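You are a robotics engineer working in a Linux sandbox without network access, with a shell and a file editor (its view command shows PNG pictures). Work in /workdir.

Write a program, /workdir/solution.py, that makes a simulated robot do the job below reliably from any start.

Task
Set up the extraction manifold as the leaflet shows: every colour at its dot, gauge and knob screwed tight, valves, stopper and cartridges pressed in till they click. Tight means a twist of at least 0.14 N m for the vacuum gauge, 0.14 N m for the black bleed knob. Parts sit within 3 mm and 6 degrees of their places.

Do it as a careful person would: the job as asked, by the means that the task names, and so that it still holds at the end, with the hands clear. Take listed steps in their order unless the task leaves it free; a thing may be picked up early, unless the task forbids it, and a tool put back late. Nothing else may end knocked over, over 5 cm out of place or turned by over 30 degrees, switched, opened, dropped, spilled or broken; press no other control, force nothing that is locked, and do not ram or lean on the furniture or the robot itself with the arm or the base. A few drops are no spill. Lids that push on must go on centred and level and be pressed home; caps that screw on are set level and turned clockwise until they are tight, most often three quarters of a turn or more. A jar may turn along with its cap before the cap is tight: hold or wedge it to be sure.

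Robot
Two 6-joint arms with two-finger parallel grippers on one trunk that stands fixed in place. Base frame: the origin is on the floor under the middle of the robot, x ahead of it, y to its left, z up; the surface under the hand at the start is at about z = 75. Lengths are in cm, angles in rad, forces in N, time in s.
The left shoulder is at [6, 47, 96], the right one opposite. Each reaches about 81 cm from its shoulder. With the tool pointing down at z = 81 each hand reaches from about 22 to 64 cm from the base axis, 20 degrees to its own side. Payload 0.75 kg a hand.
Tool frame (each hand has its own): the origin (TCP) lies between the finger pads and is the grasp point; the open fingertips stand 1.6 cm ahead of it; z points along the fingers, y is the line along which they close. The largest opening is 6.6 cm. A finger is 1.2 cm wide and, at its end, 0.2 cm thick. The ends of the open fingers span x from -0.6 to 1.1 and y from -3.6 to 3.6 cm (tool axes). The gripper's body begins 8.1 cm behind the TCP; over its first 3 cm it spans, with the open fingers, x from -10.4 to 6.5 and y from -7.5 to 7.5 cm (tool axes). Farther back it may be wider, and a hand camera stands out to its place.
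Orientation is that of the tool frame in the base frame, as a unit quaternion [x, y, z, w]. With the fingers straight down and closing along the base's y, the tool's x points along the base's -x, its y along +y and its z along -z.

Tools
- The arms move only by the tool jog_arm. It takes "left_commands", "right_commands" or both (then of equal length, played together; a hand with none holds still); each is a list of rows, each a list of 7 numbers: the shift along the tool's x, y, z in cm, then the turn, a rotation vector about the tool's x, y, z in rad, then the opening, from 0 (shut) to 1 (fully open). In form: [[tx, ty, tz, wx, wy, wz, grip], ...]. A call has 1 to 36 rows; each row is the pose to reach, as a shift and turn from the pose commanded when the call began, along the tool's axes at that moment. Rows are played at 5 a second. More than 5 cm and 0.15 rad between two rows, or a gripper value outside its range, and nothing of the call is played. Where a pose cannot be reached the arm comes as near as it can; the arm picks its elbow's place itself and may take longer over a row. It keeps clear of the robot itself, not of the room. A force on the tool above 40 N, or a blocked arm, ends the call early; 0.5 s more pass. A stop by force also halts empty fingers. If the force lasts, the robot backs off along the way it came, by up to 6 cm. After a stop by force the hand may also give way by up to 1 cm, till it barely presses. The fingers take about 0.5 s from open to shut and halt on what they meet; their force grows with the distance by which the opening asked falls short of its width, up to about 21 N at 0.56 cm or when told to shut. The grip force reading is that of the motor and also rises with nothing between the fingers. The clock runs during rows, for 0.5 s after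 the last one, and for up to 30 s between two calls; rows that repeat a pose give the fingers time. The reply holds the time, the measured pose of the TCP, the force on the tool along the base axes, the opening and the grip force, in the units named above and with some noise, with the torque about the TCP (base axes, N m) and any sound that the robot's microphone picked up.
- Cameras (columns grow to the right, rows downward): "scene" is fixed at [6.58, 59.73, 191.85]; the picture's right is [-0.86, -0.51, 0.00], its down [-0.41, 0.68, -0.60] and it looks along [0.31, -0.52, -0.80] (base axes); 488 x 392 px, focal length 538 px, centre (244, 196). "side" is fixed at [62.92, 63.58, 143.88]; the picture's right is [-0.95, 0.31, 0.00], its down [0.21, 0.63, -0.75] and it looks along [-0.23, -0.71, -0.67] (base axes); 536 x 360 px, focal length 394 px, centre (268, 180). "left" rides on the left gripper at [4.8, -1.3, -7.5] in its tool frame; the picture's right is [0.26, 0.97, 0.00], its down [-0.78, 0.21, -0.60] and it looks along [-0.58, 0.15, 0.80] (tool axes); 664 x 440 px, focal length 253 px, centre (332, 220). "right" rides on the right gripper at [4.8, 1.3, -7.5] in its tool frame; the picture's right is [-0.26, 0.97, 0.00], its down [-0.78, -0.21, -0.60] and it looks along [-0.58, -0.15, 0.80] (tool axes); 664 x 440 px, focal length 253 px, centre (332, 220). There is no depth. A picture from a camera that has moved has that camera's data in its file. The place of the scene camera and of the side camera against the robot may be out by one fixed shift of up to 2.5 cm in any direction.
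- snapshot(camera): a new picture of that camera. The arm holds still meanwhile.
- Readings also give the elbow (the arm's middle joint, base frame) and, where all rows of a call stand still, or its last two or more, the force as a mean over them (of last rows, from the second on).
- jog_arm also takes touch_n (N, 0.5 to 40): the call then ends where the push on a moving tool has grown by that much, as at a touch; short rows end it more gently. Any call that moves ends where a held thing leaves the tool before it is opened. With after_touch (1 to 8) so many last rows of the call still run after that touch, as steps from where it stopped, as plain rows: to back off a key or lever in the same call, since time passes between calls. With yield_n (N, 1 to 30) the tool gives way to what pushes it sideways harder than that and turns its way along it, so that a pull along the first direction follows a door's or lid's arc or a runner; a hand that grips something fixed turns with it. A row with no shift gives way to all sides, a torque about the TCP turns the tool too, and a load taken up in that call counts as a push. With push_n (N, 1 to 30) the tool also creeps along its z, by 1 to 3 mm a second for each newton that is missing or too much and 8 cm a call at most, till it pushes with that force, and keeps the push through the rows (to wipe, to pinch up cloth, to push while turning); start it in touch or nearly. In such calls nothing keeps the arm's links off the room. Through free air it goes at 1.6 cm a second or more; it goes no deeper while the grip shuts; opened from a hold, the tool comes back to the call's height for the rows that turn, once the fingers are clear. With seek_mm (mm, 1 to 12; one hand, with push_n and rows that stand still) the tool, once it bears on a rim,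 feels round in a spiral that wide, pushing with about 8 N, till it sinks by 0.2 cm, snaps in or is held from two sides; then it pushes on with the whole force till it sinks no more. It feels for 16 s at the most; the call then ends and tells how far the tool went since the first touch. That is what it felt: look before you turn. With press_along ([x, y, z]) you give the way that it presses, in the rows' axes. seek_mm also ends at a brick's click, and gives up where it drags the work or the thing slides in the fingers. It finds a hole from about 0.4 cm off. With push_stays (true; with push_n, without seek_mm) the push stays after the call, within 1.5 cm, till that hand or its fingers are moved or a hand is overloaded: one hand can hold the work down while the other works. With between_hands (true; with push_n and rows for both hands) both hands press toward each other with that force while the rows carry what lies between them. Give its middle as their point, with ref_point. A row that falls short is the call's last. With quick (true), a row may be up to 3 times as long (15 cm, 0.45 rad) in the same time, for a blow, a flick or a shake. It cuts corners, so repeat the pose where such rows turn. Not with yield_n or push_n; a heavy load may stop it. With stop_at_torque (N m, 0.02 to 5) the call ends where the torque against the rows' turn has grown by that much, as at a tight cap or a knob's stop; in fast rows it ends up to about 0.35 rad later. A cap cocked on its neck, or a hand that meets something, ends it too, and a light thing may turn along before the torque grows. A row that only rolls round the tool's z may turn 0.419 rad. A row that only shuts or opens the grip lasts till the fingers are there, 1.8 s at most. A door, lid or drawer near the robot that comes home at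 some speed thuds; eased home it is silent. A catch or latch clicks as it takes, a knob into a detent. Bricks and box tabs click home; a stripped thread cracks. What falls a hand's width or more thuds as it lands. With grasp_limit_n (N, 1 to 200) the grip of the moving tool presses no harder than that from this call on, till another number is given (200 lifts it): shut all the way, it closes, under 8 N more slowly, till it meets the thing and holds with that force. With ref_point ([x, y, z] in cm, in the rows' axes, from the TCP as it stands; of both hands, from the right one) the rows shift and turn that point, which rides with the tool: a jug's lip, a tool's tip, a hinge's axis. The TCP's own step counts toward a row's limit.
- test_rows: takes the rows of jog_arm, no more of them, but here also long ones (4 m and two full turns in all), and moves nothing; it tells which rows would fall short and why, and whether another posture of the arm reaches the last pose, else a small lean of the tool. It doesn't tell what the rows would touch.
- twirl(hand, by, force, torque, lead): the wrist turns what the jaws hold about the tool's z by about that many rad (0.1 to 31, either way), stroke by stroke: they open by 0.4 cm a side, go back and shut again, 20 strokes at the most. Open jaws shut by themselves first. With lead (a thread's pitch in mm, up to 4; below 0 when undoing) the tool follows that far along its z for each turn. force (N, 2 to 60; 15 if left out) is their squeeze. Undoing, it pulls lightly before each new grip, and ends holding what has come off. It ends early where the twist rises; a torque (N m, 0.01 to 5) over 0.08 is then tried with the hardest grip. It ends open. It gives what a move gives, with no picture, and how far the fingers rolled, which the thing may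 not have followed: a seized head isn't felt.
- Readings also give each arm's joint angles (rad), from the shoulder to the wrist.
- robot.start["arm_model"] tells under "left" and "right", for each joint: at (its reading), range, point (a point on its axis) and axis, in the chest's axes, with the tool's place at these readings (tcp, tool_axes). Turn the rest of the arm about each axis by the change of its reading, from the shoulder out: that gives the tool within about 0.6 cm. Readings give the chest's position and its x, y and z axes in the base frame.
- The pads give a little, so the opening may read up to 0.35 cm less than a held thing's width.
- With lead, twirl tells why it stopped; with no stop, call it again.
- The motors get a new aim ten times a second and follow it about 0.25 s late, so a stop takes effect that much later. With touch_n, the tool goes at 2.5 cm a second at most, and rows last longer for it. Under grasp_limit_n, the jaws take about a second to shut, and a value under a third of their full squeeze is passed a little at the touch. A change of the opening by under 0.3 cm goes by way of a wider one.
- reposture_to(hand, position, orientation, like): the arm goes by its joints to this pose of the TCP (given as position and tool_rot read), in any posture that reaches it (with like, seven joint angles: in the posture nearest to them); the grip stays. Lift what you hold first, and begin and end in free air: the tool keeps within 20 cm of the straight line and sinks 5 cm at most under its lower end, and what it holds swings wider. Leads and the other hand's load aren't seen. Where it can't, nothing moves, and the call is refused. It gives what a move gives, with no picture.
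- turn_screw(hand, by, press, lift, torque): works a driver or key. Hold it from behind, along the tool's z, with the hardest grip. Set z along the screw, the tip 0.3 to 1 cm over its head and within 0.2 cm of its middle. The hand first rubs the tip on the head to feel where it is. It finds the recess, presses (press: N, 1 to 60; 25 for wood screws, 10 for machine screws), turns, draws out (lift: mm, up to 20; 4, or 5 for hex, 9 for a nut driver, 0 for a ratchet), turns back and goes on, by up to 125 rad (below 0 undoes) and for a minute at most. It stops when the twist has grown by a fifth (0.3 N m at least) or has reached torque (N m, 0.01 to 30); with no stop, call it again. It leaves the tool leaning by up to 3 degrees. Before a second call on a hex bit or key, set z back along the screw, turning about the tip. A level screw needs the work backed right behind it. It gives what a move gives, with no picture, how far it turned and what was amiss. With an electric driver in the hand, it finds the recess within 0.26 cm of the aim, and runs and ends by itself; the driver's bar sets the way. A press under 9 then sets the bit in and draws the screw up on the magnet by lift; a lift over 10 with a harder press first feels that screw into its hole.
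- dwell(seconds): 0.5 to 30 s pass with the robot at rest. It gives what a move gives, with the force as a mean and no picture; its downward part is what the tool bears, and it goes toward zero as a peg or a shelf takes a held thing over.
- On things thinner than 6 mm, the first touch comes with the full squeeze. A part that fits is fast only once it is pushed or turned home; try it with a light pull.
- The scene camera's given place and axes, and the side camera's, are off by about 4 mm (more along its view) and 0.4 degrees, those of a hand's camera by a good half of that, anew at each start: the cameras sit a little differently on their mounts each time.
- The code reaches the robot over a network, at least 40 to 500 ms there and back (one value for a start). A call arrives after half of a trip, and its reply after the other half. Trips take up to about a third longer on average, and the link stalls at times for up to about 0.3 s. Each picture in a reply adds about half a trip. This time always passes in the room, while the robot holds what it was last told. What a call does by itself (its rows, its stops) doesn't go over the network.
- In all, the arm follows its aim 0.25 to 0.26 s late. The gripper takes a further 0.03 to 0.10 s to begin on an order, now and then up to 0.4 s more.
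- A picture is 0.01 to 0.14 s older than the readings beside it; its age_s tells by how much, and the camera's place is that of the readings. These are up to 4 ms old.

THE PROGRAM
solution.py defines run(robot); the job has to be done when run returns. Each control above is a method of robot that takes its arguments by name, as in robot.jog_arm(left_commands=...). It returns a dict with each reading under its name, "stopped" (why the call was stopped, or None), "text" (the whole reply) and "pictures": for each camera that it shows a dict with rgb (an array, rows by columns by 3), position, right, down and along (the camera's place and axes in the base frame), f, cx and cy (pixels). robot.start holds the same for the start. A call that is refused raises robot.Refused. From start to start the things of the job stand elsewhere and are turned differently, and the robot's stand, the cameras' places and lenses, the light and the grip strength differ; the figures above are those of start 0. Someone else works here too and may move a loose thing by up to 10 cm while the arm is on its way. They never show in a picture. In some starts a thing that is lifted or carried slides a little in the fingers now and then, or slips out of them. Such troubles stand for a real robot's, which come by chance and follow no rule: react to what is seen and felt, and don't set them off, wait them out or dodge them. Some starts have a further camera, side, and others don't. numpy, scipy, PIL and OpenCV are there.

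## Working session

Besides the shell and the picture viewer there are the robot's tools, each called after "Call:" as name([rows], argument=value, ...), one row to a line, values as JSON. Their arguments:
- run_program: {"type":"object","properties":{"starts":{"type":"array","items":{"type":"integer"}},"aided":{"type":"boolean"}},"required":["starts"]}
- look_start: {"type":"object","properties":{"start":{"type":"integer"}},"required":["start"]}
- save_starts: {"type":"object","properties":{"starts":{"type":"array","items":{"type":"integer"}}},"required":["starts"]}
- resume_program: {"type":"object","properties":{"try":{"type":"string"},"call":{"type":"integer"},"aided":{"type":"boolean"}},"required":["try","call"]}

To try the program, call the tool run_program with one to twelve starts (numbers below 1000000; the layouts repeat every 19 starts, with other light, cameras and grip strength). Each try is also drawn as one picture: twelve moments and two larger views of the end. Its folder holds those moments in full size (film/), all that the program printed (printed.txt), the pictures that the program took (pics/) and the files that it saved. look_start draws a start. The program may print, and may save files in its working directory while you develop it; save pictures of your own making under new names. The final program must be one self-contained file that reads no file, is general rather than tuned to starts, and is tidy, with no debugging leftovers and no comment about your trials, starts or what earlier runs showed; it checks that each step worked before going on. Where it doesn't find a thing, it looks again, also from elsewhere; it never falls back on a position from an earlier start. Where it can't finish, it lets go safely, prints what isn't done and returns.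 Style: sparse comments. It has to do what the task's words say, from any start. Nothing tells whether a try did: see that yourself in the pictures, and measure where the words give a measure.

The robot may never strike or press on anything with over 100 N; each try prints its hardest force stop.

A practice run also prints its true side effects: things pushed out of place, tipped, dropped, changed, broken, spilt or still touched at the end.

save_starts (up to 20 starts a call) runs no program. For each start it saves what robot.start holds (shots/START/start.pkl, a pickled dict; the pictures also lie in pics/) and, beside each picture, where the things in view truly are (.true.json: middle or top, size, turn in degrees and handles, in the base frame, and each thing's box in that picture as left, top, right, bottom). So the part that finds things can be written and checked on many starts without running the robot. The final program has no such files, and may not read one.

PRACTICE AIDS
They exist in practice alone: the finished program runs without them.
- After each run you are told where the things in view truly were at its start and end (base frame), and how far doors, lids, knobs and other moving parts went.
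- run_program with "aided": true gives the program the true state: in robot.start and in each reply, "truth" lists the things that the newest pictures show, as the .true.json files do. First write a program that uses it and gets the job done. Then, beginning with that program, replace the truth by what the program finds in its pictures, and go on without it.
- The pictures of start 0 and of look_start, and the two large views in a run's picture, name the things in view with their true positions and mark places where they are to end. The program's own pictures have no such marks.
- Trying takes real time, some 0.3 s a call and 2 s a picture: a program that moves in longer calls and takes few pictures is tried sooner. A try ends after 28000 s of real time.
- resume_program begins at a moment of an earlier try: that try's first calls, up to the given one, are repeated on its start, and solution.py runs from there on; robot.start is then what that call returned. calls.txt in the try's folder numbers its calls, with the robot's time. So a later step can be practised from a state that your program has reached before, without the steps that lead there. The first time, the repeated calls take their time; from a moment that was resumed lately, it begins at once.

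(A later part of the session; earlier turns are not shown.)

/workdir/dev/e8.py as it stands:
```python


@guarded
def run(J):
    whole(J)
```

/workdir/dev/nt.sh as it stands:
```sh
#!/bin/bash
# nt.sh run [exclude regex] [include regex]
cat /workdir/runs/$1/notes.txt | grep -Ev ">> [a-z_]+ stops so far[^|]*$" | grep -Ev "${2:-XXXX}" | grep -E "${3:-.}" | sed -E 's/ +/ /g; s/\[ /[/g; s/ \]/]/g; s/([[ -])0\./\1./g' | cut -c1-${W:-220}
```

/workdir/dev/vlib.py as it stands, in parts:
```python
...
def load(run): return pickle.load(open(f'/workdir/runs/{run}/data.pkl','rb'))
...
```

```bash
cd /workdir/dev; cat > t17.py <<'E'
import pickle,sys,numpy as np
np.set_printoptions(linewidth=200,suppress=True,precision=2)
L=pickle.load(open(f'../runs/{sys.argv[1]}/data.pkl','rb'))['log']
for a,b in eval(sys.argv[2]):
    while not L[a-1]['r']: a+=1
    r0=L[a-1]['r']
    for k in range(a+1,b+1):
        r=L[k-1]['r']
        if r: print(k,np.array(L[k-1]['o']['right_commands'][-1][:3]),'dq',np.round(1000*(np.delete(r['right_joint angles'],2)-np.delete(r0['right_joint angles'],2))).astype(int),'dp',np.subtract(r['right_position'],r0['right_position']),'Fz',r['right_force'][2],r['right_opening'],'snap'*('snap' in r['text']))
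    print()
E
python t17.py 025_start106 "[(418,433),(616,630)]" | sed -E 's/ +/ /g; s/0\././g'; python t17.py 025_start109 "[(546,560)]" | sed -E 's/ +/ /g; s/0\././g'; for r in 106 108 109 110 112; do ./nt.sh 025_start$r XXX "miss|entered|no click|clicked" | grep -B2 -A3 "no click" | cut -d' ' -f2- | sed -E 's/(\]) \[.*/\1/' | tr '\n' ';'; echo; done
```

```text
420 [-.28 -.26 -2.21] dq [ -6 -5 26 7 -28 -3] dp [ .16 -.03 -.51] Fz -.7 1.44 
421 [.33 .25 1.15] dq [ -6 -16 45 9 -44 -3] dp [ .2 -.08 -.51] Fz 6.0 1.44 
422 [.14 .1 .5 ] dq [ -7 -18 47 11 -44 -3] dp [ .19 -.1 -.5 ] Fz 4.0 1.44 
423 [.16 .11 .48] dq [ -7 -18 47 14 -44 -3] dp [ .16 -.13 -.5 ] Fz 6.0 1.44 
424 [.16 .1 .48] dq [ -9 -19 50 20 -44 -3] dp [ .15 -.14 -.52] Fz 4.6 1.44 
425 [-.29 -.11 -.48] dq [ -9 -18 47 21 -40 -3] dp [ .11 -.13 -.51] Fz -4.5 1.44 
427 [-.41 -.1 -2.67] dq [ 0 -5 -60 0 63 -3] dp [ .07 -.09 2.02] Fz -5.3 1.44 
429 [ . -.13 -1.28] dq [ 0 -25 12 -1 -4 -1] dp [ . -.11 1.01] Fz .3 1.44 
431 [ .51 -.01 3.93] dq [ 1 -14 29 -5 -26 -1] dp [ .06 -.07 -.16] Fz 4.0 1.44 
432 [.02 .08 .64] dq [ 0 -11 33 -3 -30 -1] dp [ .08 -.1 -.44] Fz 12.2 1.44 
433 [.34 .28 1.15] dq [ -6 -12 50 9 -47 -3] dp [ .11 -.12 -.86] Fz 12.7 1.44 snap

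618 [-.03 .29 .62] dq [ 2 -7 21 -4 -24 4] dp [-.03 -.02 -.3 ] Fz 3.6 1.44 
619 [.15 .22 .94] dq [ 2 -12 35 -4 -36 13] dp [-.08 -.08 -.43] Fz 8.1 1.44 
620 [.06 .09 .41] dq [ 2 -14 39 0 -40 13] dp [-.13 -.06 -.5 ] Fz 6.8 1.44 
621 [.08 .1 .37] dq [ 2 -14 42 1 -42 13] dp [-.19 -.11 -.63] Fz 3.5 1.44 
622 [.08 .09 .37] dq [ 2 -14 49 5 -49 13] dp [-.24 -.13 -.82] Fz 11.1 1.44 
623 [-.18 -.17 -.28] dq [ 2 -14 51 5 -49 13] dp [-.25 -.14 -.83] Fz 3.4 1.44 
625 [-.43 -.63 -3.01] dq [ 2 -4 -57 3 65 7] dp [-.1 .05 1.82] Fz -7.4 1.44 
627 [.2 .05 1.65] dq [ -2 -2 -22 1 30 6] dp [ .04 -.13 .76] Fz 3.1 1.44 
629 [-.07 .31 1.1 ] dq [ 2 12 -8 -6 9 6] dp [ .07 -.03 -.28] Fz 7.3 1.44 
630 [ .1 .11 -1.25] dq [ 2 -4 23 -2 -26 7] dp [-.03 . -.53] Fz 4.1 1.44 snap

548 [-.04 .17 .59] dq [ 0 -5 12 0 -19 7] dp [-.01 .07 -.16] Fz 3.9 1.47 
549 [.2 .04 .96] dq [ 0 -12 31 3 -37 7] dp [-.1 -.02 -.35] Fz 7.1 1.47 
550 [.08 .01 .41] dq [ -2 -14 36 9 -40 7] dp [-.1 -.04 -.46] Fz 9.2 1.47 
551 [.1 .01 .38] dq [ 0 -16 42 7 -44 7] dp [-.13 -.08 -.53] Fz 5.4 1.47 
552 [.1 .01 .38] dq [ 0 -16 43 7 -42 7] dp [-.18 -.18 -.59] Fz 4.9 1.47 
553 [-.12 -.01 -.68] dq [ 0 -16 45 7 -46 7] dp [-.18 -.16 -.63] Fz 8.9 1.47 
555 [-.52 -.07 -2.94] dq [ 2 0 -67 2 78 4] dp [-.09 -.04 2. ] Fz -6.4 1.47 
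557 [ .14 -.03 1.65] dq [ 0 4 -35 7 43 -7] dp [-.16 -.02 .86] Fz 3.0 1.47 
559 [-. -.18 .81] dq [ 0 4 -6 3 9 -5] dp [-.03 -.02 -.01] Fz 1.7 1.47 
560 [-.05 .24 .88] dq [ 0 5 7 3 -16 0] dp [ .03 .13 -.48] Fz 13.6 1.47 snap

miss [-.1 .01 .17];entered [.06 . -.32];no click [-. -.02 -.3];miss [-.03 -.01 .04];entered [-.02 -.04 -.24];clicked [-.01 -.04 -.64];--;miss [-.02 -.01 .27];entered [-.01 .01 -.03];no click [-.24 -.07 -.49];miss [.12 -.09 .08];entered [.04 .06 -.15];clicked [.04 .06 -.15];
miss [-.08 .03 .34];entered [-.03 -.04 .03];no click [-.14 -.24 -.25];miss [-.1 -.09 .06];entered [-.08 -.01 -.22];no click [-.23 -.2 -.24];miss [-.07 -.11 .1];entered [-. -.01 -.55];clicked [-. -.01 -.55];
miss [.04 -.12 .15];entered [.06 .01 -.01];no click [-.11 -.1 -.5];miss [.03 -.08 .14];entered [.12 .13 -.33];clicked [.12 .13 -.33];
miss [.11 -.01 .4];entered [.07 .02 -.01];no click [-. -.05 -.39];miss [-.03 -.04 .03];entered [-.01 -. -.42];clicked [-. . -.79];
miss [-.14 .14 .59];entered [-.01 .05 -.16];no click [-.05 -.47 -.28];miss [.08 -.06 .05];entered [.09 -.01 -.13];no click [-.15 -.37 -.37];miss [-.03 -.06 .41];entered [-.02 .02 -.2];no click [-.11 -.47 -.48];miss [-.02 .09 .4];entered [-.06 .06 -.21];clicked [-.13 -.62 -.52];--;miss [-.06 -.01 .3];entered [-.03 .04 -.06];no click [-.03 -.21 -.54];miss [.01 -.01 .04];entered [-.01 .12 -.53];clicked [. .01 -.8];
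```

```bash
cd /workdir/dev; for r in 107 111 115 117; do ./nt.sh 025_start$r | grep -B5 -m1 "not where" | cut -c1-130; done; ./nt.sh 025_start117 | grep -B4 -A3 -m1 "closed to" | cut -c1-130;  ./nt.sh 025_start113 | grep -B7 -m1 "closed to" | cut -c1-130; ./nt.sh 025_start113 | grep -B6 -A6 -m1 "left the tool" | cut -c1-130
```

```text
233/54 look right ['cha+'] [26.44 -2.11 -1.54]
235/55 look right ['rac+'] [66.58 -14.89 -1.51]
235/55 drag rack right [10.1 -.24 8.21] 1.57 .55 free [64.54 -15.12 -1.51] [42.17 -17.62 -1.51] 19.54 1
238/56 look right ['rac-']
240/57 look right ['rac+'] [66.57 -14.93 -1.51]
240/57 TROUBLE setting the rack in the rack was not where expected
228/54 look left ['cha+'] [27.14 -1.14 -1.58]
231/55 look right ['rac+'] [66.01 -18.67 -1.33]
231/55 drag rack right [10.1 -.24 8.21] 1.57 .55 free [65.14 -18.46 -1.34] [53.1 -17.98 -1.52] 22.99 2
234/56 look right ['rac-']
236/57 look right ['rac+'] [66.02 -18.67 -1.33]
236/57 TROUBLE setting the rack in the rack was not where expected
207/58 look left ['cha+'] [26.96 -1.56 1.5]
210/59 look right ['rac+'] [63.48 -17.66 -1.31]
210/59 drag rack right [10.1 -.24 8.21] 1.57 .55 free [62.24 -17.1 -1.31] [48.59 -11.01 -1.31] 19.33 1
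213/60 look right ['rac-']
215/61 look right ['rac+'] [63.48 -17.64 -1.31]
215/61 TROUBLE setting the rack in the rack was not where expected
362/97 look right ['rac+', 'cha+'] [26.03 -1.77 -1.65] [25.87 -1.8 -1.65]
365/98 look left ['lid+'] [63.98 9.44 -1.57]
365/98 drag lid left [-8. -.44 4.45] 1.57 .78 free [62.49 8.15 -1.6] [46.2 -6.07 -1.95] 21.38 1
368/99 look left ['lid-']
370/100 look left ['lid+'] [63.97 9.43 -1.57]
370/100 TROUBLE setting the lid on the lid was not where expected
379/103 look left ['lid+'] [63.89 9.48 -1.57]
381/104 look left ['lid-']
382/104 at [-.05 .16 -.13]
383/104 close 1.22 .0 25.5
384/104 TROUBLE setting the lid on the left fingers closed to .0 cm instead of 1.22
388/105 look right ['rac+', 'cha+'] [26.02 -1.76 -1.65] [25.85 -1.8 -1.65]
391/106 look left ['lid+'] [59.83 2.5 -1.64]
391/106 drag lid right [8.21 -.12 4.53] 2.62 .55 free [58.66 2.8 -1.64] [45.8 6.07 -1.64] 18.96 1
302/86 pick green tube 1.7 .21 -.29 -1.2
305/87 look left ['tub+'] [56.48 29.67 .02]
305/87 locate green tube .97 17 [7.6 .01 .4] [-. .]
307/88 look left ['tub+'] [56.48 29.67 .02]
307/88 locate green tube .95 27 [7.6 .01 .41] [-. .]
308/88 at [-.81 .2 -.88]
309/88 close 1.6 .0 23.8
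310/88 TROUBLE setting the green tube in the left fingers closed to .0 cm instead of 1.6
362/105 look left ['lid+'] [63.71 14.79 -1.54]
362/105 drag lid left [-8.01 -. 4.56] .52 .3 free [62.5 13.3 -1.54] [43.68 -3.45 -1.68] 25.42 2
365/106 look left ['lid+'] [63.67 14.79 -1.54]
367/107 look left ['lid+'] [63.67 14.81 -1.54]
368/107 at [-.34 .22 -.19]
369/107 close 1.22 1.13 31.2
370/107 >> jog_arm stopped in row 14 (left hand): the held thing left the tool; the commanded pose is now the measured one
371/107 dragged [11.46 10.13 -.44] .0
372/107 TROUBLE setting the lid on the left arm was stopped: stopped in row 14 (left hand): the held thing left the tool; the comm
376/108 look right ['rac+', 'cha+'] [25.7 -2.24 1.46] [25.93 -2.09 1.46]
379/109 look left ['lid+'] [55.64 6.72 -1.88]
379/109 drag lid right [8.21 -.12 4.53] 2.62 .55 free [54.59 6.42 -1.85] [43.03 3.11 -1.54] 18.19 1
383/110 look right ['lid+'] [55.56 6.58 -1.88]
```

```bash
cd /workdir/dev; wc -l p*.py dbg.py e8.py; cat mk.sh; cat p1_motion.py
```

```text
  346 p1_motion.py
  312 p2_vision.py
  122 p3_models.py
  231 p4_world.py
  138 p5_room.py
  663 p6_job.py
   74 dbg.py
    5 e8.py
 1891 total
#!/bin/bash
# mk.sh experiment.py [run_dir call]
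cd /workdir/dev
cat p1_motion.py p2_vision.py p3_models.py p4_world.py p5_room.py p6_job.py dbg.py $1 > ../solution.py
if [ -n "$2" ]; then python - $2 $3 >> ../solution.py <<'P'
import sys,base64,zlib
print('RESUME=(%s,%r)'%(sys.argv[2],base64.b64encode(zlib.compress(open(f'../runs/{sys.argv[1]}/ck{sys.argv[2]}.pkl','rb').read())).decode()))
P
fi
python -m py_compile ../solution.py && echo built
"""Sets up the extraction manifold: knob and gauge, rack, tubes, lid, valves and stopper, cartridges."""
import copy
import itertools
import re

import cv2
import numpy as np
from scipy.optimize import linear_sum_assignment
from scipy.spatial.transform import Rotation

UP = np.array([0., 0., 1.])
UPPER, BEND, FORE, HAND = np.hypot(30, 5.955), np.arctan2(5.955, 30), 30., 20.
ROLL_LIMIT = 2.95
FULL_OPEN = 6.6
STIFFNESS = np.array([43., 265., 227., 10.4, 37., 10.4])
# What sets a hand off from its readings: joint offsets, passing joint errors, sag, shoulder place, camera mount.
ERROR_SPREAD = np.repeat([0.02, 0.05, 0.0008, 0.002, 0.008, 0.2, 0.004, 0.25, 0.005], [3, 3, 3, 3, 3, 3, 3, 3, 3])


class Trouble(Exception):
    pass


# ---------------------------------------------------------------- geometry

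def unit(v):
    return v / np.linalg.norm(v, axis=-1, keepdims=True)


def wrap(a):
    return (a + np.pi) % (2 * np.pi) - np.pi


def spin(w):
    return Rotation.from_rotvec(w).as_matrix()


def unspin(R):
    return Rotation.from_matrix(R).as_rotvec()


def rot_y(a):
    c, s = np.cos(a), np.sin(a)
    return np.array([[c, 0, s], [0, 1, 0], [-s, 0, c]])


def rot_z(a):
    c, s = np.cos(a), np.sin(a)
    return np.array([[c, -s, 0], [s, c, 0], [0, 0, 1]])


def frame(p=(0, 0, 0), R=np.eye(3)):
    T = np.eye(4)
    T[:3, :3], T[:3, 3] = R, p
    return T


def inv(T):
    return frame(-T[:3, :3].T @ T[:3, 3], T[:3, :3].T)


def at(T, p):
    return np.asarray(p, float) @ T[:3, :3].T + T[:3, 3]


def shifted(T, d):
    return frame(T[:3, 3] + d, T[:3, :3])


def heading(v):
    return np.arctan2(v[1], v[0])


def flat(a):
    return np.array([np.cos(a), np.sin(a), 0.])


def tool(p, facing, lean=0.):
    """Tool pose with level jaws; the fingers lean from straight down toward the heading `facing`."""
    return frame(p, rot_z(facing) @ rot_y(-lean) @ np.diag([-1., 1., -1.]))


def pinch(p, facing, lean=0., across=0.27):
    """The same, with the middle of the pads at p."""
    T = tool([0, 0, 0], facing, lean)
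    return shifted(T, p - at(T, [across, 0, 0.9]))


def nudged(T, x, pivot):
    """T shifted by x[:3] and turned by x[3:] about the pivot, all along base axes."""
    R = spin(x[3:])
    return frame(pivot + x[:3] + R @ (T[:3, 3] - pivot), R @ T[:3, :3])


def nudge(A, B, pivot):
    """The shift and turn about the pivot that take A to B."""
    D = B @ inv(A)
    return np.r_[at(D, pivot) - pivot, unspin(D[:3, :3])]


def blend(A, B, t):
    return frame(A[:3, 3] + t * (B[:3, 3] - A[:3, 3]), A[:3, :3] @ spin(t * unspin(A[:3, :3].T @ B[:3, :3])))


# ---------------------------------------------------------------- arms

class Arm:
    """Moves one arm by its readings and leads each joint's command across its friction band."""

    def __init__(self, link, name):
        self.link, self.name = link, name
        start = link.robot.start
        model = start["arm_model"][name]
        self.shoulder = np.round(start["chest position"], 1) + model["point"][1]
        self.sense = np.sign(model["axis"][0][2])
        self.signs = np.array([self.sense, 1, 1, self.sense, 1, self.sense])
        self.grip, self.load, self.hold = 1., None, np.eye(4)
        self.errors = np.zeros(len(ERROR_SPREAD))
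        self.trim = np.zeros((2, 6))
        self.way = np.zeros(6)
        self.forget()

    def read(self, key):
        return self.link.now[f"{self.name}_{key}"]

    @property
    def joints(self):
        return np.delete(self.read("joint angles"), 2) * self.signs

    @property
    def reading(self):
        by_joints = self.forward(self.joints)
        by_pose = frame(self.read("position"), Rotation.from_quat(self.read("tool_rot")).as_matrix())
        return frame(self.read("position"), blend(by_joints, by_pose, 0.5)[:3, :3])

    @property
    def pose(self):
        return self.skew(self.joints) @ self.reading

    def skew(self, q, errors=None):
        """The motion that takes the hand from where it is read to where it is."""
        e = self.errors if errors is None else errors
        hand, fore = 0.24 * np.sin(q[1] + q[2] + q[4]), 0.6 * np.sin(q[1] + q[2])
        sag = np.array([0, e[12] * (0.6 * np.sin(q[1] + BEND) + fore + hand), e[13] * (fore + hand), 0, e[14] * 4 * hand, 0])
        return nudged(self.forward(q + e[:6] + e[6:12] + sag), e[15:21], self.shoulder) @ inv(self.forward(q))

    def camera(self, given, errors=None):
        e = self.errors if errors is None else errors
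        return self.skew(self.joints, e) @ given @ frame(e[21:24], spin(e[24:]))

    def solve(self, T, roll=0., least_bend=0.3):
        """Joint readings at which the hand truly is at T, or None."""
        q = self.inverse(T, roll, BEND)
        q = self.joints if q is None else q
        for _ in range(2):
            q = self.inverse(inv(self.skew(q)) @ T, roll, least_bend)
            if q is None:
                break
        return q

    def forward(self, q):
        R = rot_z(q[0]) @ rot_y(q[1])
        p = self.shoulder + R @ [UPPER * np.sin(BEND), 0, UPPER * np.cos(BEND)]
        R = R @ rot_y(q[2])
        p = p + R[:, 2] * FORE
        R = R @ rot_z(q[3]) @ rot_y(q[4]) @ rot_z(q[5])
        return frame(p + R[:, 2] * HAND, R)

    def inverse(self, T, roll=0., least_bend=0.42):
        w = T[:3, 3] - T[:3, 2] * HAND - self.shoulder
        d = np.linalg.norm(w)
        bend = (d * d - UPPER ** 2 - FORE ** 2) / (2 * UPPER * FORE)
        if not -0.9 < bend < np.cos(least_bend - BEND):
            return None
        q0, q2 = heading(w), np.arccos(bend) + BEND
        q1 = np.arctan2(np.hypot(w[0], w[1]), w[2]) - np.arccos((UPPER ** 2 + d * d - FORE ** 2) / (2 * UPPER * d)) - BEND
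        M = (rot_z(q0) @ rot_y(q1 + q2)).T @ T[:3, :3]
        q5 = roll + wrap(np.arctan2(M[2, 1], -M[2, 0]) - roll)
        return np.array([q0, q1, q2, np.arctan2(M[1, 2], M[0, 2]), np.arccos(np.clip(M[2, 2], -1, 1)), q5])

    def reaches(self, T, least_bend=0.55):
        q = self.solve(T, 0., least_bend)
        return q is not None and abs(q[3]) < 1.2 and 0.25 < q[4] < 2.1 and abs(q[5]) < ROLL_LIMIT - 0.1

    def bearing(self, p):
        return heading(np.asarray(p)[:2] - self.shoulder[:2])

    def band(self, q):
        """Joint minus command when the joint has last moved up (row 0) or down (row 1)."""
        out = UPPER * np.sin(q[1] + BEND) + FORE * np.sin(q[1] + q[2])
        return 1e-3 * np.array([[-3, 3, -3, -3, -5, -6], [3, out, 16, 3, 6, 6]]) + self.trim

    def forget(self):
        """After a call that the robot steered itself, the command is known only roughly."""
        self.command = self.joints - self.band(self.joints).mean(0)
        self.lost = np.ones(6, bool)

    def track(self, poses, step=3., turn=0.12):
        """Joint values along straight lines from here through the poses."""
        here, q, out = self.pose, self.joints, []
        for T in poses:
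            span = max(np.linalg.norm(T[:3, 3] - here[:3, 3]) / step,
                       np.linalg.norm(unspin(here[:3, :3].T @ T[:3, :3])) / turn)
            n = max(1, int(np.ceil(span - 1e-6)))
            for k in range(1, n + 1):
                q = self.solve(blend(here, T, k / n), q[5])
                if q is None or abs(q[5]) > ROLL_LIMIT + 0.05:
                    raise Trouble(f"the {self.name} arm cannot reach {np.round(T[:3, 3], 1)}")
                out.append(q)
            here = T
        return out

    def lead(self, path):
        """Commands that make the joints follow the path."""
        q = self.inverse(self.reading, self.joints[5], BEND)
        q = self.joints if q is None else q
        lag, way, anchor, out = q - self.command, self.way.copy(), q.copy(), []
        for target in path:
            moved = np.abs(target - anchor) > [6e-4, 2.5e-3, 1.5e-3, 1e-3, 1e-3, 4e-3]
            way = np.where(moved, np.sign(target - anchor), way)
            low, high = self.band(target)
            short = np.abs(target - q) < 0.02
            edge = np.where(way > 0, np.where(short, np.minimum(lag, low), low),
                            np.where(short, np.maximum(lag, high), high))
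            lag = np.where(moved, edge, lag)
            anchor = np.where(moved, target, anchor)
            out.append(anchor - lag)
        return out, way

    def rows(self, commands):
        back, last, out = inv(self.forward(self.command)), np.eye(4), []
        for q in commands:
            D = back @ self.forward(q)
            rolls_only = np.allclose(D[:3, 2:], np.eye(4)[:3, 2:], atol=1e-9)
            span = max(np.linalg.norm(D[:3, 3] - last[:3, 3]) / 4.9,
                       np.linalg.norm(unspin(last[:3, :3].T @ D[:3, :3])) / (0.41 if rolls_only else 0.145))
            n = max(1, int(np.ceil(span)))
            for k in range(1, n + 1):
                M = blend(last, D, k / n)
                out.append([*M[:3, 3].tolist(), *unspin(M[:3, :3]).tolist(), self.grip])
            last = D
        return out

    def play(self, commands, **options):
        """Sends joint commands as they are. Returns why the call was stopped, or None."""
        stopped = self.link.call("jog_arm", **{f"{self.name}_commands": self.rows(commands)}, **options)["stopped"]
        self.command = commands[-1]
        if stopped:
            self.command, self.lost = self.joints - np.clip(0, *self.band(self.joints)), np.ones(6, bool)
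        return stopped

    def follow(self, path):
        while path:
            n, before = min(len(path), 30), self.joints
            while True:
                commands, way = self.lead(path[:n])
                if len(self.rows(commands)) <= 36 and abs(path[n - 1][5] - before[5]) < 2.6:
                    break
                n -= 1
            stopped = self.play(commands)
            if stopped:
                return stopped
            self.way = way
            self.learn(np.vstack([before, *path[:n]]))
            path = path[n:]
        return None

    def learn(self, path):
        q = self.joints
        tail = path[-1] - path[max(0, len(path) - 5)]
        slid = (tail * self.way > np.where(self.lost, 0.03, 0.008)) & (np.abs(q - path[-1]) < 0.07)
        side = (self.way < 0).astype(int)
        miss = q - self.command - self.band(q)[side, np.arange(6)]
        self.command = self.command + miss * (slid & self.lost)
        self.trim[side, np.arange(6)] += 0.3 * np.clip(miss, -0.01, 0.01) * (slid & ~self.lost)
        self.lost &= ~slid

    def move(self, *poses, step=3.):
        return self.follow(self.track(poses, step))

    def jacobian(self, q):
        T = self.forward(q)
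        return np.stack([nudge(T, self.forward(q + 1e-5 * e), T[:3, 3]) * 1e5 for e in np.eye(6)], 1)

    def press(self, T, force, then=(), step=0.5):
        """Moves to T, strains the soft joints to push down by that many newtons, and goes on under that push."""
        n = len(self.track([T], step))
        commands, self.way = self.lead(self.track([T, *then], step))
        rising = np.linspace(0, force, int(force / 4) + 2)[1:]
        forces = np.r_[np.zeros(n), rising, np.full(len(commands) - n + 1, force)]
        commands = commands[:n] + commands[n - 1:n] * len(rising) + commands[n:] + commands[-1:]
        return self.play([q - f * self.jacobian(q)[2] / 100 / STIFFNESS for q, f in zip(commands, forces)])

    def lean_on(self, force, sink=0.):
        """Pushes down harder by that many newtons, and lets the hand follow by `sink`."""
        J = self.jacobian(self.joints)
        step = force * J[2] / 100 / STIFFNESS + sink * np.linalg.pinv(J)[:, 2]
        return self.play([self.command - t * step for t in (0.5, 1, 1)])

    def roll(self, to, step=0.4, **options):
        """Turns the last joint alone."""
        commands = np.linspace(self.command, np.r_[self.command[:5], to], int(abs(to - self.command[5]) / step) + 2)[1:]
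        for part in np.array_split(commands, int(abs(to - self.command[5]) / 2.9) + 1):
            stopped = self.play(part, **options)
            if stopped:
                return stopped
        return None

    def jaws(self, width, **options):
        self.grip = float(np.clip(width / FULL_OPEN, 0, 1))
        self.link.call("jog_arm", **{f"{self.name}_commands": [[0] * 6 + [self.grip]]}, **options)
        return self.read("opening")

    def relax(self):
        """Takes the strain off the joints."""
        q = self.joints
        low, high = self.band(q)
        self.play([q - np.clip(q - self.command, low + 0.2 * (high - low), high - 0.2 * (high - low))])

    def steered(self, name, **options):
        reply = self.link.call(name, **options)
        self.forget()
        return reply

    def reposture(self, T):
        q = self.solve(T)
        T = self.forward(q)
        self.link.call("reposture_to", hand=self.name, position=T[:3, 3].tolist(),
                       orientation=Rotation.from_matrix(T[:3, :3]).as_quat().tolist(),
                       like=np.insert(q * self.signs, 2, 0.).tolist())
        self.command, self.lost = q, np.zeros(6, bool)


class Link:
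    """The robot and its newest readings."""

    def __init__(self, robot):
        self.robot, self.now, self.clicks = robot, robot.start, 0

    def call(self, name, **options):
        self.now = getattr(self.robot, name)(**options)
        self.clicks += bool(re.search(r"heard:.*(snap|click)", self.now["text"]))
        return self.now

    def picture(self, camera):
        return self.robot.snapshot(camera=camera)["pictures"][camera]
```

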